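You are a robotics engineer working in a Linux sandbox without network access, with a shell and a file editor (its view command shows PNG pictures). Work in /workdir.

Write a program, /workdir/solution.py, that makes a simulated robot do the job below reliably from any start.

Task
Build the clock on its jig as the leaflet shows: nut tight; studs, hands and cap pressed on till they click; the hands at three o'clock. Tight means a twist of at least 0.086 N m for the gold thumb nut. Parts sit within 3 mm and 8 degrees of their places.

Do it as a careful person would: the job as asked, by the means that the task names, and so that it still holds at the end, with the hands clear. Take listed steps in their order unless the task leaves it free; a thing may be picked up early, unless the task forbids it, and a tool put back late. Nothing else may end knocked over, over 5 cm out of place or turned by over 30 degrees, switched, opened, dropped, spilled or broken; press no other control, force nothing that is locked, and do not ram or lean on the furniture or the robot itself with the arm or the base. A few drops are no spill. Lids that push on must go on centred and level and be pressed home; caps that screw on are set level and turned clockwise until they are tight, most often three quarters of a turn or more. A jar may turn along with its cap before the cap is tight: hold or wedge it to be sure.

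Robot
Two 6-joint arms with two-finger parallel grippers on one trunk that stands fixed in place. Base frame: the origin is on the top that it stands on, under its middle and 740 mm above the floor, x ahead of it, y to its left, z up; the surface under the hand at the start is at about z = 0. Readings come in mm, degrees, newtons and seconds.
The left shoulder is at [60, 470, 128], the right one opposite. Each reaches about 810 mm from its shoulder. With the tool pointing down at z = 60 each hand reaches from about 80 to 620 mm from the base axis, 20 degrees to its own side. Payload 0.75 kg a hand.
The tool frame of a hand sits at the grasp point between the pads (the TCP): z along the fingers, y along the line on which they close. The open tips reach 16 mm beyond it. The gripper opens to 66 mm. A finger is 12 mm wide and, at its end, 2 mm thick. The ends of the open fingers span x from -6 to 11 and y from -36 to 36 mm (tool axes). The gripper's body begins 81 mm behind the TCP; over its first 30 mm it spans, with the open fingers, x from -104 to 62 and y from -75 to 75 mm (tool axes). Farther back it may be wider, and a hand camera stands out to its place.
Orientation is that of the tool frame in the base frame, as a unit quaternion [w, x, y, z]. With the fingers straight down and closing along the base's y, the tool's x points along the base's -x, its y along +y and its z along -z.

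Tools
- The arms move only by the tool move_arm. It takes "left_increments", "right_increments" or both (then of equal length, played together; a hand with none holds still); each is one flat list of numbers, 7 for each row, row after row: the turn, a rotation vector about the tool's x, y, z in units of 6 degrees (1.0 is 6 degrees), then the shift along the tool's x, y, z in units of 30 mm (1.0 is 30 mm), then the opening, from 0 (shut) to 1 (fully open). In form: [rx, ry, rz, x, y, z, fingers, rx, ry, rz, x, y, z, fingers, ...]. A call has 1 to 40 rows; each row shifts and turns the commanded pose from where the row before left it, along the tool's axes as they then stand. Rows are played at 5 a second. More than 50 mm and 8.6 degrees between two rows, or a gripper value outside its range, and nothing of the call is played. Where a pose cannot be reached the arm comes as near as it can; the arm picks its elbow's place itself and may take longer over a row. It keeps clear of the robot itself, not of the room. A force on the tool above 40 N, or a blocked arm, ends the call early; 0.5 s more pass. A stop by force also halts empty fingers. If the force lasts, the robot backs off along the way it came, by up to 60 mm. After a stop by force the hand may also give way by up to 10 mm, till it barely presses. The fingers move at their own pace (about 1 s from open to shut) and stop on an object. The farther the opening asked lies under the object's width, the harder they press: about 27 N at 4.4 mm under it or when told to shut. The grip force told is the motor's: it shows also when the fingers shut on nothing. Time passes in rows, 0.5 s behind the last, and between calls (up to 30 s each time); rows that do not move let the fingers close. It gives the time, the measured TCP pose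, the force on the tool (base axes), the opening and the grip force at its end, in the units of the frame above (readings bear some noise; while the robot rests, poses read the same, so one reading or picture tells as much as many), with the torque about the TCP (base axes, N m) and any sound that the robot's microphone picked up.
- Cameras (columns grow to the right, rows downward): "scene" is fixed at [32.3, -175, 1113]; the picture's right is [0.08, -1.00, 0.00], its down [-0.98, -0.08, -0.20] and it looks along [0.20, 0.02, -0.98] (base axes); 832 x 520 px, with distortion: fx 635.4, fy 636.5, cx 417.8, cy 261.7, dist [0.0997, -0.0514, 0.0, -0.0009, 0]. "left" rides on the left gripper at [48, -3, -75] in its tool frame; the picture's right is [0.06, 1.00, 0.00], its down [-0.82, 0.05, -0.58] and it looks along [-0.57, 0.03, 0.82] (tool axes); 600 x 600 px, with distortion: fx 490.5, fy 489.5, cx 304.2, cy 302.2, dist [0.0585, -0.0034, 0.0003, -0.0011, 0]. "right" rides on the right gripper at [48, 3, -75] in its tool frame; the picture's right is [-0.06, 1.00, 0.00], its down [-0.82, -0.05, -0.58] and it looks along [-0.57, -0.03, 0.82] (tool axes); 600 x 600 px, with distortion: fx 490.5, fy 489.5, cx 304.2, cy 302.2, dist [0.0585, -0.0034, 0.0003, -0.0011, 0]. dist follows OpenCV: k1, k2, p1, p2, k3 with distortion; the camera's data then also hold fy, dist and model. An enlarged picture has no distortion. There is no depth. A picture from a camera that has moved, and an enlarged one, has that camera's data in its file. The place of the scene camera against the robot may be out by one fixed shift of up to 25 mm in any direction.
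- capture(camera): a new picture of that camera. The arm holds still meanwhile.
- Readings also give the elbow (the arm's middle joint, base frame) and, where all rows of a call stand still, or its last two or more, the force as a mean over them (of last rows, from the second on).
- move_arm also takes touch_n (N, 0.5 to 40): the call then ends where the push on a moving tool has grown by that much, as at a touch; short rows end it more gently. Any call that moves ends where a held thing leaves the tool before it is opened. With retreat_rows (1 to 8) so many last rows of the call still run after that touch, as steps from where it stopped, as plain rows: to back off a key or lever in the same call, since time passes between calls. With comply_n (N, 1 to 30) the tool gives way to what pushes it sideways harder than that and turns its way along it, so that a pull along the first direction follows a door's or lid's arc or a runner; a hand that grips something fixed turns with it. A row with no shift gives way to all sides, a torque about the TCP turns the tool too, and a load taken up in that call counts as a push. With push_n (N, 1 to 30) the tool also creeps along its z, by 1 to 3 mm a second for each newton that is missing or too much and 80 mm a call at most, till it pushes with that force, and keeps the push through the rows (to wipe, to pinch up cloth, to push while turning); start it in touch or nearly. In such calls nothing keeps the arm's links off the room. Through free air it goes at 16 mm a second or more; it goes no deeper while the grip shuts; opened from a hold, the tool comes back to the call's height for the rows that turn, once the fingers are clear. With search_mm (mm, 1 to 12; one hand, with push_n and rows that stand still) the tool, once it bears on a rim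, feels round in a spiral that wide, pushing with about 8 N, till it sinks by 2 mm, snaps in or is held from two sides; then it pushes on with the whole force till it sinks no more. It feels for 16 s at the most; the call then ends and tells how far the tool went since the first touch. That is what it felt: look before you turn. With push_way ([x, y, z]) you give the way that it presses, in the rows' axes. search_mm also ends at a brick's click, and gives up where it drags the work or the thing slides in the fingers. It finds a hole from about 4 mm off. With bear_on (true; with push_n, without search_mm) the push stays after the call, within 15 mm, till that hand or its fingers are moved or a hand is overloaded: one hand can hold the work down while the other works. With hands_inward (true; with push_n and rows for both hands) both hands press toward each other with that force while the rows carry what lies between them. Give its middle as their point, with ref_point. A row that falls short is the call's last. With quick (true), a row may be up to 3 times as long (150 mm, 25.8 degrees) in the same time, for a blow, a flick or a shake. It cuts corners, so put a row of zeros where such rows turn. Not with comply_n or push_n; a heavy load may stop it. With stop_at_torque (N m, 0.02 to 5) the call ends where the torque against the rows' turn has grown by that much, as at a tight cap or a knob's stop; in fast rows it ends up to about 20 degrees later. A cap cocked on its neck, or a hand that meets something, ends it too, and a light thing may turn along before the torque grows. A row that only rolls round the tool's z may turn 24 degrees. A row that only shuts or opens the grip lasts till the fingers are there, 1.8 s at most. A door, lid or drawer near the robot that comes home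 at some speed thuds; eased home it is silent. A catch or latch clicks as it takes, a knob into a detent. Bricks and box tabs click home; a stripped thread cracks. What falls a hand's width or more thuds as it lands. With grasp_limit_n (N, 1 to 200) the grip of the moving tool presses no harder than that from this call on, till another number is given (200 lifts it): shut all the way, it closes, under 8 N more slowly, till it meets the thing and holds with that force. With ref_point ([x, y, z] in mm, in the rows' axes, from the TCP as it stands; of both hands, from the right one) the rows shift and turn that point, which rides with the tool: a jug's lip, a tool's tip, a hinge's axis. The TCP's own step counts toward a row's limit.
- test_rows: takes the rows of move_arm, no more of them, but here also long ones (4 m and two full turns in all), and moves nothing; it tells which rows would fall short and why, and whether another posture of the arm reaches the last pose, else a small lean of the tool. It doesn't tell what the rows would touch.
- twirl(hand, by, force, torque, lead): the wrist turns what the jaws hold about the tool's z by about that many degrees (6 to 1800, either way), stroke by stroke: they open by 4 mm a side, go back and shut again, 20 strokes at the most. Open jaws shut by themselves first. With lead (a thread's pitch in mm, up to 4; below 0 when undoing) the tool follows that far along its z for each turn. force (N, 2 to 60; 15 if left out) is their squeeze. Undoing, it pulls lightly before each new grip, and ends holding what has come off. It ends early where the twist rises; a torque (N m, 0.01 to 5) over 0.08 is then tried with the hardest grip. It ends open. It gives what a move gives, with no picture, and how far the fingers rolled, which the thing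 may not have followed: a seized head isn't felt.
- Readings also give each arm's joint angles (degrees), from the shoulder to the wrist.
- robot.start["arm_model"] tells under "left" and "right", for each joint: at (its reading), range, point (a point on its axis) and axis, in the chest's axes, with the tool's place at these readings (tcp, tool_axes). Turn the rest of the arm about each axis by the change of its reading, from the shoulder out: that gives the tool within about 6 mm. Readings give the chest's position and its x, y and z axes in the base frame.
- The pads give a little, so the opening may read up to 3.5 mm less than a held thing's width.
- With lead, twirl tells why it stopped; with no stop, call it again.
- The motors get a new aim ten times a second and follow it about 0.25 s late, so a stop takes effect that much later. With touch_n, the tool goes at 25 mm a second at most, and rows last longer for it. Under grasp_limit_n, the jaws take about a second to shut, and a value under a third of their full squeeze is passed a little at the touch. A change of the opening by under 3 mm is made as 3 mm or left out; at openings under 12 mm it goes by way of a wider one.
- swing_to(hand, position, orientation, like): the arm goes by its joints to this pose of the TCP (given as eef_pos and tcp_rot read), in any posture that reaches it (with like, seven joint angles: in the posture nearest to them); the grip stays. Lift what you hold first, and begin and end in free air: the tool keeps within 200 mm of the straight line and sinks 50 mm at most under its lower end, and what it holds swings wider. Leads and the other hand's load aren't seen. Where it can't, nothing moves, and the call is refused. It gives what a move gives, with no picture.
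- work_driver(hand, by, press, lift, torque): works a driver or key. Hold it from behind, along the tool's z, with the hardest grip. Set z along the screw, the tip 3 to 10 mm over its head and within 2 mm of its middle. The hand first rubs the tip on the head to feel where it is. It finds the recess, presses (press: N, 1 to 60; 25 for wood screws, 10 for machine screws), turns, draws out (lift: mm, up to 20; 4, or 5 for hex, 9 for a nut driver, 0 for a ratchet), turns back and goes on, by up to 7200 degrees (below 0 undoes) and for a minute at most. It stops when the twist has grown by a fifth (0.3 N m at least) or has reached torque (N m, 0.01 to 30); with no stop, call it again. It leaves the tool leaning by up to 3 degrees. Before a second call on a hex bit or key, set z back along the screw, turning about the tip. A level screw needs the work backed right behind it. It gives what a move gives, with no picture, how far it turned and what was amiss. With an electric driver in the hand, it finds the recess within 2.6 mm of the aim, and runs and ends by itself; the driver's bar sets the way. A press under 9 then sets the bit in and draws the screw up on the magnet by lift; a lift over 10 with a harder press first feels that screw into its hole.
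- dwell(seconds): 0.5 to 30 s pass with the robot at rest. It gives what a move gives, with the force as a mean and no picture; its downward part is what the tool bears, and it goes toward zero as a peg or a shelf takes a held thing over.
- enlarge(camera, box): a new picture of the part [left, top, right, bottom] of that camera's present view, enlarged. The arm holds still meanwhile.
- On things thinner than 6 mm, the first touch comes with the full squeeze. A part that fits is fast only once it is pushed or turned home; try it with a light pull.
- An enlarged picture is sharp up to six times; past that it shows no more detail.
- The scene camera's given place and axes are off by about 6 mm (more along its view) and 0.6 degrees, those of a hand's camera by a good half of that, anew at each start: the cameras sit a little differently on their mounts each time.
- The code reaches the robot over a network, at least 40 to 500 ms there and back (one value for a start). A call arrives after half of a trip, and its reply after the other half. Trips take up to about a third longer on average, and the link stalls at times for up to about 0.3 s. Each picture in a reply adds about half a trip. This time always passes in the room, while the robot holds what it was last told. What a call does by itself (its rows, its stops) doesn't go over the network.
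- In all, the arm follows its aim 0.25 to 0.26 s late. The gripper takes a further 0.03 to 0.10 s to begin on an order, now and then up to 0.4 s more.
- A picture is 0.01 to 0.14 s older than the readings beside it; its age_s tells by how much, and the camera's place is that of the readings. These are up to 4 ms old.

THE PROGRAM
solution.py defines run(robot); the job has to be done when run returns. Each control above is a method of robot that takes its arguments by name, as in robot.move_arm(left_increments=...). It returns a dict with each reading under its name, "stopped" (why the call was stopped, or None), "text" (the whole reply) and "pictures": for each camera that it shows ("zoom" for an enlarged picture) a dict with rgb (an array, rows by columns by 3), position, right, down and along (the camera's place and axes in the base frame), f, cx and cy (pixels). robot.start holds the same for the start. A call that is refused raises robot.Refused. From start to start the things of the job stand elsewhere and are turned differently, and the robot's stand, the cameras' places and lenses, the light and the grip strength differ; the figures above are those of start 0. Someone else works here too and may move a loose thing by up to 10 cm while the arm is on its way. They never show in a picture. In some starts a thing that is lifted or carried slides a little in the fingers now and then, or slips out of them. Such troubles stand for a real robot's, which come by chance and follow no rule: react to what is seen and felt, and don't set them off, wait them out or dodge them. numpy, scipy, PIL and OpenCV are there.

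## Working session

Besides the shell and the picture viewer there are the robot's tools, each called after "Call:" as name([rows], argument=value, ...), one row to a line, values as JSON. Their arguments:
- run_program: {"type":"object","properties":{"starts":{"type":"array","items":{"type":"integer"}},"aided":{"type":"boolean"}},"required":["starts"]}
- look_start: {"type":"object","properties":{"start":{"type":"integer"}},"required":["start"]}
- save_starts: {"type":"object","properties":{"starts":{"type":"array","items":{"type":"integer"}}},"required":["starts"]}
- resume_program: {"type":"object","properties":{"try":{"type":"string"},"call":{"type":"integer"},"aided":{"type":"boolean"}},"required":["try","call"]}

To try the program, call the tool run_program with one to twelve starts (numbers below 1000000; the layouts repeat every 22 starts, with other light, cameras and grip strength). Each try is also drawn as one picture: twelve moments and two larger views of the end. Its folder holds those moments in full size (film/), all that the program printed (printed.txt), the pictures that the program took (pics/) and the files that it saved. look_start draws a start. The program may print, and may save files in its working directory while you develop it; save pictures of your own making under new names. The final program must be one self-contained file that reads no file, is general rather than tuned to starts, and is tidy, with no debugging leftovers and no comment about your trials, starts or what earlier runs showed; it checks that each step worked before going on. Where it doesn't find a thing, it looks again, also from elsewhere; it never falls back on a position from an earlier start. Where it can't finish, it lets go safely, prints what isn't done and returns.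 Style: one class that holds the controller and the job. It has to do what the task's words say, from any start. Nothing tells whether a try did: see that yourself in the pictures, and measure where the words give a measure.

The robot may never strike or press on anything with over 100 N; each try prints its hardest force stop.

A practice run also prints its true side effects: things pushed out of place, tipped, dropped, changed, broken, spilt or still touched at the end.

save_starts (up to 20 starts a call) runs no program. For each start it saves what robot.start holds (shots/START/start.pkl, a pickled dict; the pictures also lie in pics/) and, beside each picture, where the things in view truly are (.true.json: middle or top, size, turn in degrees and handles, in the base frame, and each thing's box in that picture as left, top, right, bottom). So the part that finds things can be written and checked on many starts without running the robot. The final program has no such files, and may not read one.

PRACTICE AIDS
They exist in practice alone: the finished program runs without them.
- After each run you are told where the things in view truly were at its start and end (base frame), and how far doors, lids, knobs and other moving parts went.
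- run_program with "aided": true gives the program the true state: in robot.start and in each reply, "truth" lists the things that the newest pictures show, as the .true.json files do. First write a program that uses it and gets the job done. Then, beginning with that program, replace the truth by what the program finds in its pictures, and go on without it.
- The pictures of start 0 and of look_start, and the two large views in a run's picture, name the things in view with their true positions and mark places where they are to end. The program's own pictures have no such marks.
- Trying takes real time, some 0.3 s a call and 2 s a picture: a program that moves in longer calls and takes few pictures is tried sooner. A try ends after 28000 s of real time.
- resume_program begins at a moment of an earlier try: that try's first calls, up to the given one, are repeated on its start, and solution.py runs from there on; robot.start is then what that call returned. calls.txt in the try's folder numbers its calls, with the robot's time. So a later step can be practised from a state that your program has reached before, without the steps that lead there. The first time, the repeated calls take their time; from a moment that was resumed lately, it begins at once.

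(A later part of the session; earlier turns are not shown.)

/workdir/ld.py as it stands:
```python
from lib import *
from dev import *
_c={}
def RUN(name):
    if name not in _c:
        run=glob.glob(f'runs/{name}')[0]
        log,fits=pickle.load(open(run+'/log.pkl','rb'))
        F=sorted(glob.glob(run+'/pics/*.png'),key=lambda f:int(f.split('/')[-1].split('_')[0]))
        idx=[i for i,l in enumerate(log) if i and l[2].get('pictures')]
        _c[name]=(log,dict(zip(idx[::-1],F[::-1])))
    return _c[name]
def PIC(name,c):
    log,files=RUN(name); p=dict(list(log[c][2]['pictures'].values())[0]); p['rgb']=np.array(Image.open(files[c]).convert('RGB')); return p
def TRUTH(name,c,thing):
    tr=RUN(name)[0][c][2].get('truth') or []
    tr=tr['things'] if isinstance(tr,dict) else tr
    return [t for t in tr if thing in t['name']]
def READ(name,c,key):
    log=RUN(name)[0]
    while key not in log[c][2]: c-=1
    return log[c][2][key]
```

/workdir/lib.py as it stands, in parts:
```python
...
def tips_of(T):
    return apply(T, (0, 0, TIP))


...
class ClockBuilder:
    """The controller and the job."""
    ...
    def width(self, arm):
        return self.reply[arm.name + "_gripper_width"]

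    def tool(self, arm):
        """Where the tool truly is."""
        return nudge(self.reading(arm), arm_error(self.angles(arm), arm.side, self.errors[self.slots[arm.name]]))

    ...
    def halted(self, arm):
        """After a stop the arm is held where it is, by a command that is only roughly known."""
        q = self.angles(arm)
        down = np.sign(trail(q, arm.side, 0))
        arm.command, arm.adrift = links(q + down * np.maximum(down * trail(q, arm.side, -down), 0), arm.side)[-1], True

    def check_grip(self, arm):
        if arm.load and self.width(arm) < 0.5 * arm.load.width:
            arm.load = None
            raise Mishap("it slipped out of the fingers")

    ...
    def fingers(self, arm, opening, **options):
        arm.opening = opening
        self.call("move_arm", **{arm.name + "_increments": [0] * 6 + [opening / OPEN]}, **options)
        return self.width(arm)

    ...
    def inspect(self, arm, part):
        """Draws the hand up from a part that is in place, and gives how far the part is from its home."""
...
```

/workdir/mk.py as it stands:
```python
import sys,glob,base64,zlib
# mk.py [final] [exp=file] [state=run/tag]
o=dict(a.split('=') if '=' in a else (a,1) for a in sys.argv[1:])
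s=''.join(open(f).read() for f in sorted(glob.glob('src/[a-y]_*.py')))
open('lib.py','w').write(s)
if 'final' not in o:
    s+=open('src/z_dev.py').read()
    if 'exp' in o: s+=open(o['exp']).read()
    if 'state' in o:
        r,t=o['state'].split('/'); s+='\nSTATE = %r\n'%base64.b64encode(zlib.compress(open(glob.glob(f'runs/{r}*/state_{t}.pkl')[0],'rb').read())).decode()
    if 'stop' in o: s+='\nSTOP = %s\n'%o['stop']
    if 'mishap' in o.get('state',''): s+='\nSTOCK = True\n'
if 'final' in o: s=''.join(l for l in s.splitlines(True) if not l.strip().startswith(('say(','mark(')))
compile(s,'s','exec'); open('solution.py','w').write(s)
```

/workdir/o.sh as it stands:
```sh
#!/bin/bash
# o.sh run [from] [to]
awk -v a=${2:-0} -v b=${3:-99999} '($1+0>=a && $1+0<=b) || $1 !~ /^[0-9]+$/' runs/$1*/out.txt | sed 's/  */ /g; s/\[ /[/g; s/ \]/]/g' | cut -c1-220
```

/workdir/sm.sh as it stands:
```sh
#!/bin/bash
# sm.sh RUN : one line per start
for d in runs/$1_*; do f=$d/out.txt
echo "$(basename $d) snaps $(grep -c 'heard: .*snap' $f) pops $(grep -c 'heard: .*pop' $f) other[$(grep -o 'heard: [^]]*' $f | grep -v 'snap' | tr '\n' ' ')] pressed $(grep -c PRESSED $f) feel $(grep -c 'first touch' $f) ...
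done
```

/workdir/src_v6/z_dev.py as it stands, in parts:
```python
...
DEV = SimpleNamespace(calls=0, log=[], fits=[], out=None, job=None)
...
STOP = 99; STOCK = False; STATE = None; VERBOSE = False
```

Call:
run_program(starts=[134,135,136,137,138,139,140,141,142,143,144,145])

```text
start 134: the program ran to its end; ended at 1208 s after 744 calls; force stops 0; side effects: none; picture: runs/046_start134/film.png
truly, at the start (base frame, mm): clock movement middle [524.0, 109.0, 30.0], turned -15.0 degrees; poured dial middle [208.0, -68.0, 43.0], turned -65.0 degrees; rubber washer middle [341.0, -339.0, 22.0], turned 96.0 degrees; steel washer middle [347.0, -393.0, 21.0], turned 96.0 degrees; gold thumb nut middle [353.0, -445.0, 16.0], turned 96.0 degrees; gold stud middle [259.0, -493.0, 14.0], turned 96.0 degrees; gold stud middle [299.0, -440.0, 14.0], turned 96.0 degrees; gold stud middle [203.0, -403.0, 14.0], turned 96.0 degrees; gold stud middle [208.0, -451.0, 14.0], turned 96.0 degrees; pearl stud middle [197.0, -355.0, 14.0], turned 96.0 degrees; pearl stud middle [248.0, -398.0, 14.0], turned 96.0 degrees; pearl stud middle [213.0, -498.0, 14.0], turned 96.0 degrees; pearl stud middle [289.0, -345.0, 14.0], turned 96.0 degrees; pearl stud middle [254.0, -446.0, 14.0], turned 96.0 degrees; pearl stud middle [305.0, -488.0, 14.0], turned 96.0 degrees; pearl stud middle [294.0, -393.0, 14.0], turned 96.0 degrees
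truly, at the end (base frame, mm): clock movement middle [361.0, -185.0, 57.0], turned -90.0 degrees; poured dial middle [347.0, -185.0, 49.0], turned -90.0 degrees; rubber washer middle [347.0, -186.0, 44.0], turned 118.0 degrees; steel washer middle [348.0, -185.0, 53.0], turned 115.0 degrees; gold thumb nut middle [348.0, -185.0, 59.0], turned 98.0 degrees; gold stud middle [348.0, -252.0, 55.0], turned 96.0 degrees; gold stud middle [414.0, -185.0, 55.0], turned 174.0 degrees; gold stud middle [280.0, -185.0, 55.0], turned 116.0 degrees; gold stud middle [347.0, -118.0, 55.0], turned 56.0 degrees; pearl stud middle [381.0, -127.0, 55.0], turned 21.0 degrees; pearl stud middle [289.0, -151.0, 55.0], turned 129.0 degrees; pearl stud middle [405.0, -151.0, 55.0], turned -147.0 degrees; pearl stud middle [406.0, -218.0, 55.0], turned 149.0 degrees; pearl stud middle [314.0, -127.0, 55.0], turned 97.0 degrees; pearl stud middle [314.0, -243.0, 55.0], turned 96.0 degrees; pearl stud middle [381.0, -243.0, 55.0], turned 128.0 degrees

start 135: the program ran to its end; ended at 990 s after 705 calls; force stops 0; side effects: none; picture: runs/046_start135/film.png
truly, at the start (base frame, mm): clock movement middle [423.0, 90.0, 30.0], turned -31.0 degrees; poured dial middle [201.0, -24.0, 43.0], turned -85.0 degrees; rubber washer middle [335.0, -353.0, 22.0], turned 95.0 degrees; steel washer middle [340.0, -407.0, 21.0], turned 95.0 degrees; gold thumb nut middle [344.0, -458.0, 16.0], turned 95.0 degrees; gold stud middle [249.0, -505.0, 14.0], turned 95.0 degrees; gold stud middle [291.0, -453.0, 14.0], turned 95.0 degrees; gold stud middle [195.0, -414.0, 14.0], turned 95.0 degrees; gold stud middle [199.0, -462.0, 14.0], turned 95.0 degrees; pearl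 stud middle [190.0, -366.0, 14.0], turned 95.0 degrees; pearl stud middle [240.0, -410.0, 14.0], turned 95.0 degrees; pearl stud middle [203.0, -509.0, 14.0], turned 95.0 degrees; pearl stud middle [282.0, -358.0, 14.0], turned 95.0 degrees; pearl stud middle [245.0, -457.0, 14.0], turned 95.0 degrees; pearl stud middle [295.0, -501.0, 14.0], turned 95.0 degrees; pearl stud middle [286.0, -406.0, 14.0], turned 95.0 degrees
truly, at the end (base frame, mm): clock movement middle [311.0, -185.0, 57.0], turned -90.0 degrees; poured dial middle [297.0, -186.0, 49.0], turned -90.0 degrees; rubber washer middle [297.0, -186.0, 44.0], turned 115.0 degrees; steel washer middle [297.0, -186.0, 53.0], turned 116.0 degrees; gold thumb nut middle [298.0, -185.0, 59.0], turned 87.0 degrees; gold stud middle [298.0, -253.0, 55.0], turned 95.0 degrees; gold stud middle [364.0, -186.0, 55.0], turned -176.0 degrees; gold stud middle [230.0, -186.0, 55.0], turned 128.0 degrees; gold stud middle [297.0, -119.0, 55.0], turned 71.0 degrees; pearl stud middle [331.0, -128.0, 55.0], turned 50.0 degrees; pearl stud middle [239.0, -153.0, 55.0], turned 83.0 degrees; pearl stud middle [355.0, -152.0, 55.0], turned -156.0 degrees; pearl stud middle [355.0, -219.0, 55.0], turned 147.0 degrees; pearl stud middle [264.0, -128.0, 55.0], turned 71.0 degrees; pearl stud middle [264.0, -244.0, 55.0], turned 96.0 degrees; pearl stud middle [331.0, -244.0, 55.0], turned 124.0 degrees

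start 136: the program ran to its end; ended at 1105 s after 710 calls; force stops 0; side effects: none; picture: runs/046_start136/film.png
truly, at the start (base frame, mm): clock movement middle [499.0, 105.0, 30.0], turned 22.0 degrees; poured dial middle [288.0, -10.0, 43.0], turned -46.0 degrees; rubber washer middle [358.0, -366.0, 22.0], turned 83.0 degrees; steel washer middle [351.0, -419.0, 21.0], turned 83.0 degrees; gold thumb nut middle [345.0, -471.0, 16.0], turned 83.0 degrees; gold stud middle [242.0, -497.0, 14.0], turned 83.0 degrees; gold stud middle [294.0, -455.0, 14.0], turned 83.0 degrees; gold stud middle [208.0, -396.0, 14.0], turned 83.0 degrees; gold stud middle [202.0, -443.0, 14.0], turned 83.0 degrees; pearl stud middle [214.0, -348.0, 14.0], turned 83.0 degrees; pearl stud middle [254.0, -401.0, 14.0], turned 83.0 degrees; pearl stud middle [197.0, -491.0, 14.0], turned 83.0 degrees; pearl stud middle [305.0, -359.0, 14.0], turned 83.0 degrees; pearl stud middle [248.0, -449.0, 14.0], turned 83.0 degrees; pearl stud middle [288.0, -502.0, 14.0], turned 83.0 degrees; pearl stud middle [300.0, -407.0, 14.0], turned 83.0 degrees
truly, at the end (base frame, mm): clock movement middle [361.0, -185.0, 57.0], turned -90.0 degrees; poured dial middle [347.0, -185.0, 49.0], turned -90.0 degrees; steel washer middle [347.0, -186.0, 53.0], turned 120.0 degrees; gold thumb nut middle [348.0, -185.0, 59.0], turned 87.0 degrees; gold stud middle [347.0, -252.0, 55.0], turned 97.0 degrees; gold stud middle [414.0, -185.0, 55.0], turned 171.0 degrees; gold stud middle [280.0, -186.0, 55.0], turned 71.0 degrees; gold stud middle [347.0, -118.0, 55.0], turned 32.0 degrees; pearl stud middle [380.0, -127.0, 55.0], turned 8.0 degrees; pearl stud middle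 [289.0, -152.0, 55.0], turned 111.0 degrees; pearl stud middle [405.0, -152.0, 55.0], turned -147.0 degrees; pearl stud middle [405.0, -219.0, 55.0], turned 131.0 degrees; pearl stud middle [313.0, -127.0, 55.0], turned 64.0 degrees; pearl stud middle [314.0, -243.0, 55.0], turned 68.0 degrees; pearl stud middle [381.0, -243.0, 55.0], turned 116.0 degrees; pearl stud middle [289.0, -219.0, 55.0], turned 115.0 degrees

start 137: the program ran to its end; ended at 1163 s after 751 calls; force stops 0; side effects: none; picture: runs/046_start137/film.png
truly, at the start (base frame, mm): clock movement middle [544.0, 72.0, 30.0], turned -26.0 degrees; poured dial middle [214.0, -8.0, 43.0], turned -55.0 degrees; rubber washer middle [388.0, -357.0, 22.0], turned 88.0 degrees; steel washer middle [386.0, -411.0, 21.0], turned 88.0 degrees; gold thumb nut middle [384.0, -463.0, 16.0], turned 88.0 degrees; gold stud middle [284.0, -497.0, 14.0], turned 88.0 degrees; gold stud middle [331.0, -451.0, 14.0], turned 88.0 degrees; gold stud middle [241.0, -399.0, 14.0], turned 88.0 degrees; gold stud middle [239.0, -447.0, 14.0], turned 88.0 degrees; pearl stud middle [243.0, -351.0, 14.0], turned 88.0 degrees; pearl stud middle [287.0, -401.0, 14.0], turned 88.0 degrees; pearl stud middle [238.0, -495.0, 14.0], turned 88.0 degrees; pearl stud middle [335.0, -355.0, 14.0], turned 88.0 degrees; pearl stud middle [285.0, -449.0, 14.0], turned 88.0 degrees; pearl stud middle [330.0, -499.0, 14.0], turned 88.0 degrees; pearl stud middle [333.0, -403.0, 14.0], turned 88.0 degrees
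truly, at the end (base frame, mm): clock movement middle [361.0, -185.0, 57.0], turned -90.0 degrees; poured dial middle [348.0, -185.0, 49.0], turned -90.0 degrees; steel washer middle [348.0, -185.0, 53.0], turned 125.0 degrees; gold thumb nut middle [348.0, -185.0, 59.0], turned 93.0 degrees; gold stud middle [348.0, -252.0, 55.0], turned 88.0 degrees; gold stud middle [415.0, -185.0, 55.0], turned 176.0 degrees; gold stud middle [281.0, -185.0, 55.0], turned 92.0 degrees; gold stud middle [348.0, -118.0, 55.0], turned 40.0 degrees; pearl stud middle [382.0, -127.0, 55.0], turned 24.0 degrees; pearl stud middle [290.0, -151.0, 55.0], turned 119.0 degrees; pearl stud middle [406.0, -151.0, 55.0], turned -178.0 degrees; pearl stud middle [406.0, -218.0, 55.0], turned 135.0 degrees; pearl stud middle [315.0, -127.0, 55.0], turned 81.0 degrees; pearl stud middle [314.0, -243.0, 55.0], turned 87.0 degrees; pearl stud middle [381.0, -243.0, 55.0], turned 119.0 degrees; pearl stud middle [290.0, -218.0, 55.0], turned 120.0 degrees
movement: it is not where it was

start 138: the program ran to its end; ended at 983 s after 700 calls; force stops 0; side effects: none; picture: runs/046_start138/film.png
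truly, at the start (base frame, mm): clock movement middle [434.0, 100.0, 30.0], turned 31.0 degrees; poured dial middle [197.0, 11.0, 43.0], turned -86.0 degrees; rubber washer middle [354.0, -340.0, 22.0], turned 84.0 degrees; steel washer middle [348.0, -394.0, 21.0], turned 84.0 degrees; gold thumb nut middle [342.0, -446.0, 16.0], turned 84.0 degrees; gold stud middle [240.0, -472.0, 14.0], turned 84.0 degrees; gold stud middle [291.0, -430.0, 14.0], turned 84.0 degrees; gold stud middle [205.0, -372.0, 14.0], turned 84.0 degrees; gold stud middle [199.0, -419.0, 14.0], turned 84.0 degrees; pearl stud middle [210.0, -324.0, 14.0], turned 84.0 degrees; pearl stud middle [250.0, -377.0, 14.0], turned 84.0 degrees; pearl stud middle [194.0, -467.0, 14.0], turned 84.0 degrees; pearl stud middle [301.0, -334.0, 14.0], turned 84.0 degrees; pearl stud middle [245.0, -425.0, 14.0], turned 84.0 degrees; pearl stud middle [285.0, -477.0, 14.0], turned 84.0 degrees; pearl stud middle [296.0, -382.0, 14.0], turned 84.0 degrees
truly, at the end (base frame, mm): poured dial middle [297.0, -185.0, 49.0], turned -90.0 degrees; steel washer middle [297.0, -185.0, 53.0], turned 119.0 degrees; gold thumb nut middle [298.0, -185.0, 59.0], turned 95.0 degrees; gold stud middle [298.0, -252.0, 55.0], turned 108.0 degrees; gold stud middle [364.0, -185.0, 55.0], turned 164.0 degrees; gold stud middle [230.0, -186.0, 55.0], turned 96.0 degrees; gold stud middle [297.0, -118.0, 55.0], turned 37.0 degrees; pearl stud middle [331.0, -127.0, 55.0], turned 19.0 degrees; pearl stud middle [239.0, -152.0, 55.0], turned 112.0 degrees; pearl stud middle [355.0, -151.0, 55.0], turned -146.0 degrees; pearl stud middle [356.0, -218.0, 55.0], turned 136.0 degrees; pearl stud middle [264.0, -127.0, 55.0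], turned 56.0 degrees; pearl stud middle [264.0, -243.0, 55.0], turned 108.0 degrees; pearl stud middle [331.0, -243.0, 55.0], turned 112.0 degrees; pearl stud middle [240.0, -219.0, 55.0], turned 112.0 degrees; short hour hand middle [298.0, -204.0, 69.0], turned -90.0 degrees

start 139: the program ran to its end; ended at 1036 s after 742 calls; force stops 0; side effects: none; picture: runs/046_start139/film.png
truly, at the start (base frame, mm): clock movement middle [448.0, 36.0, 30.0], turned -2.0 degrees; poured dial middle [280.0, 27.0, 43.0], turned -81.0 degrees; rubber washer middle [341.0, -327.0, 22.0], turned 91.0 degrees; steel washer middle [342.0, -381.0, 21.0], turned 91.0 degrees; gold thumb nut middle [344.0, -433.0, 16.0], turned 91.0 degrees; gold stud middle [246.0, -474.0, 14.0], turned 91.0 degrees; gold stud middle [290.0, -424.0, 14.0], turned 91.0 degrees; gold stud middle [197.0, -379.0, 14.0], turned 91.0 degrees; gold stud middle [198.0, -427.0, 14.0], turned 91.0 degrees; pearl stud middle [196.0, -331.0, 14.0], turned 91.0 degrees; pearl stud middle [243.0, -378.0, 14.0], turned 91.0 degrees; pearl stud middle [200.0, -475.0, 14.0], turned 91.0 degrees; pearl stud middle [288.0, -328.0, 14.0], turned 91.0 degrees; pearl stud middle [244.0, -426.0, 14.0], turned 91.0 degrees; pearl stud middle [292.0, -472.0, 14.0], turned 91.0 degrees; pearl stud middle [289.0, -376.0, 14.0], turned 91.0 degrees
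truly, at the end (base frame, mm): clock movement middle [361.0, -185.0, 57.0], turned -90.0 degrees; poured dial middle [347.0, -186.0, 49.0], turned -89.0 degrees; steel washer middle [347.0, -186.0, 53.0], turned 115.0 degrees; gold thumb nut middle [348.0, -185.0, 59.0], turned 93.0 degrees; gold stud middle [348.0, -253.0, 55.0], turned -179.0 degrees; gold stud middle [414.0, -185.0, 55.0], turned 173.0 degrees; gold stud middle [280.0, -186.0, 55.0], turned 103.0 degrees; gold stud middle [347.0, -119.0, 55.0], turned 52.0 degrees; pearl stud middle [380.0, -128.0, 55.0], turned 33.0 degrees; pearl stud middle [289.0, -153.0, 55.0], turned 120.0 degrees; pearl stud middle [405.0, -152.0, 55.0], turned -138.0 degrees; pearl stud middle [406.0, -219.0, 55.0], turned 144.0 degrees; pearl stud middle [313.0, -128.0, 55.0], turned 63.0 degrees; pearl stud middle [314.0, -244.0, 55.0], turned 115.0 degrees; pearl stud middle [381.0, -244.0, 55.0], turned 123.0 degrees; pearl stud middle [289.0, -220.0, 55.0], turned 119.0 degrees
minute hand: it is not where it was

start 140: the program ran to its end; ended at 969 s after 722 calls; force stops 0; side effects: none; picture: runs/046_start140/film.png
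truly, at the start (base frame, mm): clock movement middle [407.0, 14.0, 30.0], turned -19.0 degrees; poured dial middle [190.0, 42.0, 43.0], turned -72.0 degrees; rubber washer middle [351.0, -326.0, 22.0], turned 92.0 degrees; steel washer middle [353.0, -380.0, 21.0], turned 92.0 degrees; gold thumb nut middle [355.0, -432.0, 16.0], turned 92.0 degrees; gold stud middle [257.0, -473.0, 14.0], turned 92.0 degrees; gold stud middle [301.0, -423.0, 14.0], turned 92.0 degrees; gold stud middle [208.0, -379.0, 14.0], turned 92.0 degrees; gold stud middle [209.0, -427.0, 14.0], turned 92.0 degrees; pearl stud middle [206.0, -331.0, 14.0], turned 92.0 degrees; pearl stud middle [254.0, -377.0, 14.0], turned 92.0 degrees; pearl stud middle [211.0, -475.0, 14.0], turned 92.0 degrees; pearl stud middle [298.0, -327.0, 14.0], turned 92.0 degrees; pearl stud middle [255.0, -425.0, 14.0], turned 92.0 degrees; pearl stud middle [303.0, -471.0, 14.0], turned 92.0 degrees; pearl stud middle [300.0, -375.0, 14.0], turned 92.0 degrees
truly, at the end (base frame, mm): poured dial middle [297.0, -186.0, 49.0], turned -90.0 degrees; steel washer middle [297.0, -186.0, 53.0], turned 116.0 degrees; gold thumb nut middle [298.0, -185.0, 59.0], turned 88.0 degrees; gold stud middle [297.0, -253.0, 55.0], turned 116.0 degrees; gold stud middle [364.0, -186.0, 55.0], turned 173.0 degrees; gold stud middle [230.0, -186.0, 55.0], turned 123.0 degrees; gold stud middle [297.0, -119.0, 55.0], turned 57.0 degrees; pearl stud middle [330.0, -128.0, 55.0], turned 17.0 degrees; pearl stud middle [239.0, -153.0, 55.0], turned 120.0 degrees; pearl stud middle [355.0, -152.0, 55.0], turned -150.0 degrees; pearl stud middle [355.0, -219.0, 55.0], turned 144.0 degrees; pearl stud middle [263.0, -128.0,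 55.0], turned 87.0 degrees; pearl stud middle [264.0, -244.0, 55.0], turned 116.0 degrees; pearl stud middle [331.0, -244.0, 55.0], turned 127.0 degrees; pearl stud middle [239.0, -220.0, 55.0], turned 120.0 degrees; short hour hand middle [297.0, -204.0, 69.0], turned -91.0 degrees

start 141: the program ran to its end; ended at 1133 s after 728 calls; force stops 0; side effects: none; picture: runs/046_start141/film.png
truly, at the start (base frame, mm): clock movement middle [446.0, 34.0, 30.0], turned 21.0 degrees; poured dial middle [214.0, -21.0, 43.0], turned -59.0 degrees; rubber washer middle [410.0, -365.0, 22.0], turned 76.0 degrees; steel washer middle [397.0, -417.0, 21.0], turned 76.0 degrees; gold thumb nut middle [384.0, -467.0, 16.0], turned 76.0 degrees; gold stud middle [279.0, -480.0, 14.0], turned 76.0 degrees; gold stud middle [335.0, -445.0, 14.0], turned 76.0 degrees; gold stud middle [258.0, -376.0, 14.0], turned 76.0 degrees; gold stud middle [246.0, -422.0, 14.0], turned 76.0 degrees; pearl stud middle [270.0, -329.0, 14.0], turned 76.0 degrees; pearl stud middle [302.0, -387.0, 14.0], turned 76.0 degrees; pearl stud middle [234.0, -469.0, 14.0], turned 76.0 degrees; pearl stud middle [359.0, -352.0, 14.0], turned 76.0 degrees; pearl stud middle [291.0, -433.0, 14.0], turned 76.0 degrees; pearl stud middle [323.0, -491.0, 14.0], turned 76.0 degrees; pearl stud middle [347.0, -398.0, 14.0], turned 76.0 degrees
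truly, at the end (base frame, mm): clock movement middle [361.0, -185.0, 57.0], turned -90.0 degrees; poured dial middle [347.0, -186.0, 49.0], turned -90.0 degrees; steel washer middle [347.0, -186.0, 53.0], turned 117.0 degrees; gold thumb nut middle [348.0, -185.0, 59.0], turned 86.0 degrees; gold stud middle [348.0, -253.0, 55.0], turned 112.0 degrees; gold stud middle [414.0, -185.0, 55.0], turned 165.0 degrees; gold stud middle [280.0, -186.0, 55.0], turned 104.0 degrees; gold stud middle [347.0, -119.0, 55.0], turned 6.0 degrees; pearl stud middle [380.0, -128.0, 55.0], turned 17.0 degrees; pearl stud middle [289.0, -153.0, 55.0], turned 126.0 degrees; pearl stud middle [405.0, -152.0, 55.0], turned -134.0 degrees; pearl stud middle [406.0, -219.0, 55.0], turned 120.0 degrees; pearl stud middle [313.0, -128.0, 55.0], turned 72.0 degrees; pearl stud middle [314.0, -244.0, 55.0], turned 76.0 degrees; pearl stud middle [381.0, -244.0, 55.0], turned 109.0 degrees; pearl stud middle [290.0, -220.0, 55.0], turned 108.0 degrees

start 142: the program ran to its end; ended at 1141 s after 758 calls; force stops 0; side effects: none; picture: runs/046_start142/film.png
truly, at the start (base frame, mm): clock movement middle [408.0, 87.0, 30.0], turned 7.0 degrees; poured dial middle [241.0, 14.0, 43.0], turned -66.0 degrees; rubber washer middle [335.0, -316.0, 22.0], turned 88.0 degrees; steel washer middle [333.0, -370.0, 21.0], turned 88.0 degrees; gold thumb nut middle [331.0, -422.0, 16.0], turned 88.0 degrees; gold stud middle [231.0, -457.0, 14.0], turned 88.0 degrees; gold stud middle [278.0, -410.0, 14.0], turned 88.0 degrees; gold stud middle [188.0, -359.0, 14.0], turned 88.0 degrees; gold stud middle [186.0, -407.0, 14.0], turned 88.0 degrees; pearl stud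 middle [190.0, -311.0, 14.0], turned 88.0 degrees; pearl stud middle [234.0, -361.0, 14.0], turned 88.0 degrees; pearl stud middle [185.0, -455.0, 14.0], turned 88.0 degrees; pearl stud middle [282.0, -315.0, 14.0], turned 88.0 degrees; pearl stud middle [232.0, -409.0, 14.0], turned 88.0 degrees; pearl stud middle [277.0, -458.0, 14.0], turned 88.0 degrees; pearl stud middle [280.0, -363.0, 14.0], turned 88.0 degrees
truly, at the end (base frame, mm): poured dial middle [298.0, -186.0, 49.0], turned -90.0 degrees; steel washer middle [298.0, -186.0, 53.0], turned 120.0 degrees; gold thumb nut middle [298.0, -186.0, 59.0], turned 97.0 degrees; gold stud middle [298.0, -253.0, 55.0], turned 100.0 degrees; gold stud middle [365.0, -186.0, 55.0], turned 174.0 degrees; gold stud middle [231.0, -186.0, 55.0], turned 128.0 degrees; gold stud middle [297.0, -119.0, 55.0], turned 59.0 degrees; pearl stud middle [331.0, -128.0, 55.0], turned 28.0 degrees; pearl stud middle [239.0, -152.0, 55.0], turned 120.0 degrees; pearl stud middle [355.0, -152.0, 55.0], turned -149.0 degrees; pearl stud middle [356.0, -219.0, 55.0], turned 124.0 degrees; pearl stud middle [264.0, -128.0, 55.0], turned 92.0 degrees; pearl stud middle [264.0, -244.0, 55.0], turned 116.0 degrees; pearl stud middle [331.0, -244.0, 55.0], turned 116.0 degrees; pearl stud middle [240.0, -219.0, 55.0], turned 127.0 degrees; short hour hand middle [297.0, -204.0, 69.0], turned -90.0 degrees

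start 143: the program ran to its end; ended at 944 s after 694 calls; force stops 0; side effects: none; picture: runs/046_start143/film.png
truly, at the start (base frame, mm): clock movement middle [432.0, 55.0, 30.0], turned -33.0 degrees; poured dial middle [198.0, -64.0, 43.0], turned -75.0 degrees; rubber washer middle [339.0, -352.0, 22.0], turned 99.0 degrees; steel washer middle [348.0, -406.0, 21.0], turned 99.0 degrees; gold thumb nut middle [356.0, -457.0, 16.0], turned 99.0 degrees; gold stud middle [264.0, -510.0, 14.0], turned 99.0 degrees; gold stud middle [302.0, -456.0, 14.0], turned 99.0 degrees; gold stud middle [204.0, -423.0, 14.0], turned 99.0 degrees; gold stud middle [211.0, -470.0, 14.0], turned 99.0 degrees; pearl stud middle [196.0, -376.0, 14.0], turned 99.0 degrees; pearl stud middle [249.0, -416.0, 14.0], turned 99.0 degrees; pearl stud middle [219.0, -518.0, 14.0], turned 99.0 degrees; pearl stud middle [287.0, -361.0, 14.0], turned 99.0 degrees; pearl stud middle [257.0, -463.0, 14.0], turned 99.0 degrees; pearl stud middle [310.0, -503.0, 14.0], turned 99.0 degrees; pearl stud middle [294.0, -408.0, 14.0], turned 99.0 degrees
truly, at the end (base frame, mm): clock movement middle [360.0, -186.0, 57.0], turned -90.0 degrees; poured dial middle [347.0, -186.0, 49.0], turned -90.0 degrees; steel washer middle [347.0, -186.0, 53.0], turned 119.0 degrees; gold thumb nut middle [347.0, -186.0, 59.0], turned 88.0 degrees; gold stud middle [348.0, -253.0, 55.0], turned 84.0 degrees; gold stud middle [414.0, -186.0, 55.0], turned -173.0 degrees; gold stud middle [280.0, -187.0, 55.0], turned 131.0 degrees; gold stud middle [347.0, -119.0, 55.0], turned 71.0 degrees; pearl stud middle [380.0, -128.0, 55.0], turned 54.0 degrees; pearl stud middle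 [289.0, -153.0, 55.0], turned 119.0 degrees; pearl stud middle [405.0, -152.0, 55.0], turned -170.0 degrees; pearl stud middle [405.0, -219.0, 55.0], turned 152.0 degrees; pearl stud middle [313.0, -128.0, 55.0], turned 100.0 degrees; pearl stud middle [314.0, -244.0, 55.0], turned 99.0 degrees; pearl stud middle [381.0, -244.0, 55.0], turned 131.0 degrees; pearl stud middle [289.0, -220.0, 55.0], turned 132.0 degrees

start 144: the program ran to its end; ended at 1038 s after 736 calls; force stops 0; side effects: none; picture: runs/046_start144/film.png
truly, at the start (base frame, mm): clock movement middle [477.0, 77.0, 30.0], turned -18.0 degrees; poured dial middle [242.0, 70.0, 43.0], turned -74.0 degrees; rubber washer middle [345.0, -361.0, 22.0], turned 90.0 degrees; steel washer middle [344.0, -415.0, 21.0], turned 90.0 degrees; gold thumb nut middle [344.0, -467.0, 16.0], turned 90.0 degrees; gold stud middle [245.0, -505.0, 14.0], turned 90.0 degrees; gold stud middle [291.0, -457.0, 14.0], turned 90.0 degrees; gold stud middle [199.0, -409.0, 14.0], turned 90.0 degrees; gold stud middle [199.0, -457.0, 14.0], turned 90.0 degrees; pearl stud middle [200.0, -361.0, 14.0], turned 90.0 degrees; pearl stud middle [245.0, -409.0, 14.0], turned 90.0 degrees; pearl stud middle [199.0, -505.0, 14.0], turned 90.0 degrees; pearl stud middle [292.0, -361.0, 14.0], turned 90.0 degrees; pearl stud middle [245.0, -457.0, 14.0], turned 90.0 degrees; pearl stud middle [291.0, -505.0, 14.0], turned 90.0 degrees; pearl stud middle [291.0, -409.0, 14.0], turned 90.0 degrees
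truly, at the end (base frame, mm): poured dial middle [297.0, -185.0, 49.0], turned -90.0 degrees; steel washer middle [297.0, -185.0, 53.0], turned 121.0 degrees; gold thumb nut middle [298.0, -185.0, 59.0], turned 88.0 degrees; gold stud middle [298.0, -252.0, 55.0], turned 90.0 degrees; gold stud middle [364.0, -185.0, 55.0], turned 178.0 degrees; gold stud middle [230.0, -186.0, 55.0], turned 130.0 degrees; gold stud middle [297.0, -118.0, 55.0], turned 85.0 degrees; pearl stud middle [330.0, -127.0, 55.0], turned 30.0 degrees; pearl stud middle [239.0, -152.0, 55.0], turned 82.0 degrees; pearl stud middle [355.0, -151.0, 55.0], turned -160.0 degrees; pearl stud middle [356.0, -218.0, 55.0], turned 138.0 degrees; pearl stud middle [263.0, -127.0, 55.0], turned 81.0 degrees; pearl stud middle [264.0, -243.0, 55.0], turned 75.0 degrees; pearl stud middle [331.0, -243.0, 55.0], turned 122.0 degrees; pearl stud middle [240.0, -219.0, 55.0], turned 122.0 degrees; short hour hand middle [298.0, -204.0, 69.0], turned -90.0 degrees

start 145: the program ran to its end; ended at 1163 s after 709 calls; force stops 0; side effects: none; picture: runs/046_start145/film.png
truly, at the start (base frame, mm): clock movement middle [495.0, 90.0, 30.0], turned -10.0 degrees; poured dial middle [202.0, -60.0, 43.0], turned -36.0 degrees; rubber washer middle [420.0, -335.0, 22.0], turned 89.0 degrees; steel washer middle [418.0, -389.0, 21.0], turned 89.0 degrees; gold thumb nut middle [417.0, -441.0, 16.0], turned 89.0 degrees; gold stud middle [317.0, -477.0, 14.0], turned 89.0 degrees; gold stud middle [364.0, -430.0, 14.0], turned 89.0 degrees; gold stud middle [274.0, -380.0, 14.0], turned 89.0 degrees; gold stud middle [272.0, -428.0, 14.0], turned 89.0 degrees; pearl stud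 middle [275.0, -332.0, 14.0], turned 89.0 degrees; pearl stud middle [320.0, -381.0, 14.0], turned 89.0 degrees; pearl stud middle [271.0, -476.0, 14.0], turned 89.0 degrees; pearl stud middle [367.0, -334.0, 14.0], turned 89.0 degrees; pearl stud middle [318.0, -429.0, 14.0], turned 89.0 degrees; pearl stud middle [363.0, -478.0, 14.0], turned 89.0 degrees; pearl stud middle [366.0, -382.0, 14.0], turned 89.0 degrees
truly, at the end (base frame, mm): clock movement middle [361.0, -185.0, 57.0], turned -90.0 degrees; poured dial middle [347.0, -186.0, 49.0], turned -89.0 degrees; steel washer middle [347.0, -186.0, 53.0], turned 117.0 degrees; gold thumb nut middle [348.0, -185.0, 59.0], turned 98.0 degrees; gold stud middle [348.0, -253.0, 55.0], turned 113.0 degrees; gold stud middle [414.0, -185.0, 55.0], turned 166.0 degrees; gold stud middle [280.0, -186.0, 55.0], turned 117.0 degrees; gold stud middle [347.0, -119.0, 55.0], turned 49.0 degrees; pearl stud middle [380.0, -127.0, 55.0], turned 25.0 degrees; pearl stud middle [289.0, -153.0, 55.0], turned 117.0 degrees; pearl stud middle [405.0, -152.0, 55.0], turned -157.0 degrees; pearl stud middle [406.0, -219.0, 55.0], turned 137.0 degrees; pearl stud middle [313.0, -128.0, 55.0], turned 89.0 degrees; pearl stud middle [314.0, -244.0, 55.0], turned 113.0 degrees; pearl stud middle [381.0, -243.0, 55.0], turned 116.0 degrees; pearl stud middle [290.0, -220.0, 55.0], turned 117.0 degrees
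```

```bash
cd /workdir && cp final_a.py solution.py; ./sm.sh 046 2>&1 | cut -c1-80; grep -h TIME runs/046_*/out.txt | awk '{printf "%s %s %s; ", $3, $5, $NF} END {print ""}'; for d in runs/046_*; do grep " nut 2" $d/out.txt | tail -1 | tr -s ' '; done; cat near.py | head -20; python3 near.py 046 | cut -c1-160 | tail -15
```

```text
046_start134 snaps 15 pops 0 other[] pressed 3 feel 0 slid 2 wider 0 mis 0 | h m
046_start135 snaps 15 pops 0 other[] pressed 3 feel 0 slid 0 wider 0 mis 0 | h m
046_start136 snaps 15 pops 0 other[] pressed 2 feel 0 slid 0 wider 0 mis 0 | h m
046_start137 snaps 15 pops 0 other[] pressed 3 feel 0 slid 0 wider 0 mis 1 | h m
046_start138 snaps 15 pops 0 other[] pressed 2 feel 0 slid 4 wider 0 mis 0 | h m
046_start139 snaps 15 pops 0 other[] pressed 2 feel 0 slid 3 wider 0 mis 1 | h m
046_start140 snaps 15 pops 0 other[] pressed 2 feel 0 slid 1 wider 0 mis 0 | h m
046_start141 snaps 15 pops 0 other[] pressed 3 feel 0 slid 1 wider 0 mis 0 | h m
046_start142 snaps 15 pops 0 other[] pressed 3 feel 0 slid 0 wider 0 mis 0 | h m
046_start143 snaps 15 pops 0 other[] pressed 2 feel 0 slid 0 wider 0 mis 0 | h m
046_start144 snaps 15 pops 0 other[] pressed 3 feel 0 slid 2 wider 0 mis 0 | h m
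046_start145 snaps 15 pops 0 other[] pressed 3 feel 0 slid 1 wider 0 mis 0 | h m
hour m0.57 -0.3]; minute m0.84 1.1]; hour m0.57 -0.1]; minute m0.79 -1.4]; hour m0.58 -0.2]; minute m0.79 -1.2]; hour m0.59 -0.4]; minute m0.75 ]; hour m0.57 -0.1]; minute m0.74 0.2]; hour m0.57 -0.3]; minute m0.72 -1.1]; hour m0.55 ]; minute m0.80 -3.6]; hour m0.57 -0.2]; minute m0.79 -2.2]; hour m0.58 -0.3]; minute m0.68 1.4]; hour m0.60 -0.3]; minute m0.74 -2.2]; hour m0.57 ]; minute m0.78 1.4]; hour m0.59 0.1]; minute m0.73 -1.5]; 
298 nut 2192 lag 0.232 felt 0.313
299 nut 2196 lag 0.200 felt 0.259
302 nut 2197 lag 0.196 felt 0.273
320 nut 2193 lag 0.180 felt 0.295
295 nut 2190 lag 0.154 felt 0.282
303 nut 2194 lag 0.164 felt 0.235
308 nut 2200 lag 0.194 felt 0.309
302 nut 2196 lag 0.166 felt 0.244
305 nut 2186 lag 0.173 felt 0.247
301 nut 2201 lag 0.167 felt 0.302
316 nut 2195 lag 0.180 felt 0.272
305 nut 2188 lag 0.181 felt 0.251
# near.py RUN : least clearances of the commanded paths from leaflets / walls (fingers included)
from ld import *
import sys
np.set_printoptions(suppress=True,precision=0,linewidth=200)
for d in sorted(glob.glob(f'runs/{sys.argv[1]}_*')):
    log,_=RUN(d[5:]); s=pickle.load(open(d+'/state_1.pkl','rb')); jig=nudge(s['anchors']['jig'],s['errors'][s['slots']['jig']])[:3,3]
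    out=[]
    for c,(n,k,r) in enumerate(log):
        if n!='move_arm' or 'dev' not in r: continue
        side=r['dev']['side']; rows=np.reshape(k[('right' if side>0 else 'left')+'_increments'],(-1,7))
        if len(rows)<6: continue
        T=r['dev']['command']; m=1e9
        for row in rows[::-1]:
            B=np.vstack([HAND,FINGERS]); x,y,z=(apply(T,B[:,:3])-(jig[0],jig[1],0)).T
            leaf=np.max([(170-x)*0.85+z*0.53,np.minimum(abs(y-63)-212,510-y),z-270],0)
            m=min(m,(np.min([leaf,y+402,380-x],0)-B[:,3]).min())
            T=T@inv(pose(turn(row[:3]*6),row[3:6]*30))
        out.append((round(m),c,'r' if side>0 else 'l'))
    print(d[5:],jig,sorted(out)[:5])
046_start134 [ 346. -184.    0.] [(13, 613, 'r'), (15, 604, 'r'), (24, 338, 'r'), (26, 348, 'r'), (31, 472, 'r')]
046_start135 [ 300. -186.    0.] [(18, 450, 'r'), (19, 459, 'r'), (21, 594, 'r'), (21, 678, 'r'), (21, 687, 'r')]
046_start136 [ 347. -187.    0.] [(17, 459, 'r'), (19, 586, 'r'), (20, 595, 'r'), (21, 658, 'r'), (22, 692, 'r')]
046_start137 [ 356. -182.    0.] [(11, 599, 'r'), (14, 608, 'r'), (15, 720, 'r'), (16, 730, 'r'), (18, 675, 'r')]
046_start138 [ 302. -184.    0.] [(27, 439, 'r'), (27, 639, 'r'), (28, 448, 'r'), (28, 675, 'r'), (28, 684, 'r')]
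046_start139 [ 347. -186.    0.] [(21, 337, 'r'), (23, 351, 'r'), (30, 715, 'r'), (33, 724, 'r'), (34, 599, 'r')]
046_start140 [ 309. -184.    0.] [(29, 696, 'r'), (31, 705, 'r'), (32, 337, 'r'), (32, 346, 'r'), (33, 461, 'r')]
046_start141 [ 347. -189.    0.] [(18, 703, 'r'), (21, 694, 'r'), (25, 668, 'r'), (27, 339, 'r'), (27, 473, 'r')]
046_start142 [ 298. -180.    0.] [(28, 753, 'r'), (31, 47, 'r'), (32, 71, 'r'), (34, 720, 'r'), (36, 729, 'r')]
046_start143 [ 354. -183.    0.] [(16, 450, 'r'), (17, 459, 'r'), (22, 669, 'r'), (23, 340, 'r'), (24, 678, 'r')]
046_start144 [ 296. -185.    0.] [(22, 618, 'r'), (23, 720, 'r'), (24, 355, 'r'), (26, 346, 'r'), (26, 711, 'r')]
046_start145 [ 348. -184.    0.] [(23, 679, 'r'), (24, 688, 'r'), (26, 455, 'r'), (27, 464, 'r'), (28, 333, 'r')]
```

```bash
cd /workdir && ls x*.py; grep -l -i "drop" x*.py; grep -l "slipped out" runs/*/printed.txt; grep -n "MARK mishap" runs/042_start105/out.txt; n=$(grep "MARK mishap" runs/042_start105/out.txt | head -1 | cut -d' ' -f1); ./o.sh 042_start105 $((n-8)) $((n+1)) | cut -c1-170
```

```text
x1.py
x2.py
x20.py
x21.py
x22.py
x3.py
x4.py
x5.py
x6.py
x7.py
xc.py
runs/038_start57/printed.txt
runs/042_start105/printed.txt
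1039:730 MARK mishap730 cpu 158
722 see right mat True m0.94 n65 s1.1 [0.4 0.1 -0.2 -0. -0. -0.] [301.2 -390.6 -0.] y4.7 t0.0
722 part m0.91 [-0. 0.2 -0. 0. -0. 0.2]
723 988s take/fit_part r n6 tips [422.7 -454. 27.] err [0.8 -1.2 8.7] 1.3 F [-2 -1 3] w 29.2
724 989s take/fit_part r n5 tips [420.6 -453.2 18.4] err [-1.3 -0.5 5.1] 0.7 F [0 0 4] w 29.2
725 990s take/fit_part r n2 tips [420.5 -453. 18.] err [-1.3 -0.4 4.8] 0.6 F [-8 0 0] w 29.2
726 991s take/fit_part r n2 tips [422.3 -454.2 17.6] err [0.4 -1.4 4.4] 0.7 F [-9 0 0] w 29.2
727 fingers 0 -> 13.0 27.2
727 grip [-0.44 1.54 22.63]
728 994s take/fit_part r n4 tips [421. -455.2 51.] err [-1.6 -1.1 11.3] 0.8 F [1 0 -8] w 13.0
729 load m1.00 [-2.1 -0. -0.2 0. -1.5 0.] m1.00 [-2.1 -0. -0.2 0. -1.5 0.] 0 
730 !! move_arm stopped in row 13 (right hand): the held thing left the tool; the commanded pose is now the measured one ['stopped in row 13 (right hand): the held thing 
730 MISHAP minute hand it slipped out of the fingers
730 MARK mishap730 cpu 158
731 999s travel/park l n2 tips [299.3 379.9 189.5] err [-0.7 -0.1 -0.5] 0.2 F [-1 2 0] w 65.5
```

```bash
cd /workdir && cat > x30.py <<'EOF'

# forced drop test: one part let go in mid-carry
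PLAN = {(208,-68): ('movement', .3), (201,-24): ('rubber washer', .3), (288,-10): ('steel washer', .5), (214,-8): ('nut', .3),
        (197,11): ('gold stud', .15), (280,27): ('gold stud', .5), (190,42): ('pearl stud', .15), (214,-21): ('pearl stud', .8),
        (241,14): ('gold stud', .85), (198,-64): ('nut', .8), (242,70): ('rubber washer', .75), (202,-60): ('pearl stud', .45)}
_p0 = ClockBuilder.play
def play(self, arm, path, *a, **k):
    if not hasattr(DEV, 'plan'):
        tr = self.robot.start['truth']; tr = tr['things'] if isinstance(tr, dict) else tr
        c = [t for t in tr if 'dial' in t['name']][0]['centre']
        DEV.plan = PLAN[min(PLAN, key=lambda p: norm(np.subtract(p, c[:2])))]; DEV.dropped = None
    if arm.load and DEV.held == DEV.plan[0] and not DEV.dropped and inspect.stack(0)[1].function == 'travel':
        DEV.dropped = DEV.n; global STOP; STOP = DEV.n + 1
        _p0(self, arm, path[:max(int(len(path) * DEV.plan[1]), 1)], *a, **k)
        print('DROP', DEV.plan, DEV.calls, tips_of(self.tool(arm)).round())
        self.fingers(arm, self.width(arm) + 12); self.fingers(arm, 0)
        tr = self.robot.capture(camera='scene')['truth']; tr = tr['things'] if isinstance(tr, dict) else tr
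        self.halted(arm); self.check_grip(arm)
    return _p0(self, arm, path, *a, **k)
ClockBuilder.play = play
_ts = ClockBuilder.take_stock
def take_stock(self):
    _ts(self)
    tr = self.robot.capture(camera='scene')['truth']; tr = tr['things'] if isinstance(tr, dict) else tr
    print('tilted', [(t['name'], np.round(t['centre']).tolist(), t['tilt']) for t in tr if t['tilt'] > 8])
ClockBuilder.take_stock = take_stock
EOF
python3 mk.py exp=x30.py
```

```text
(no output)
```

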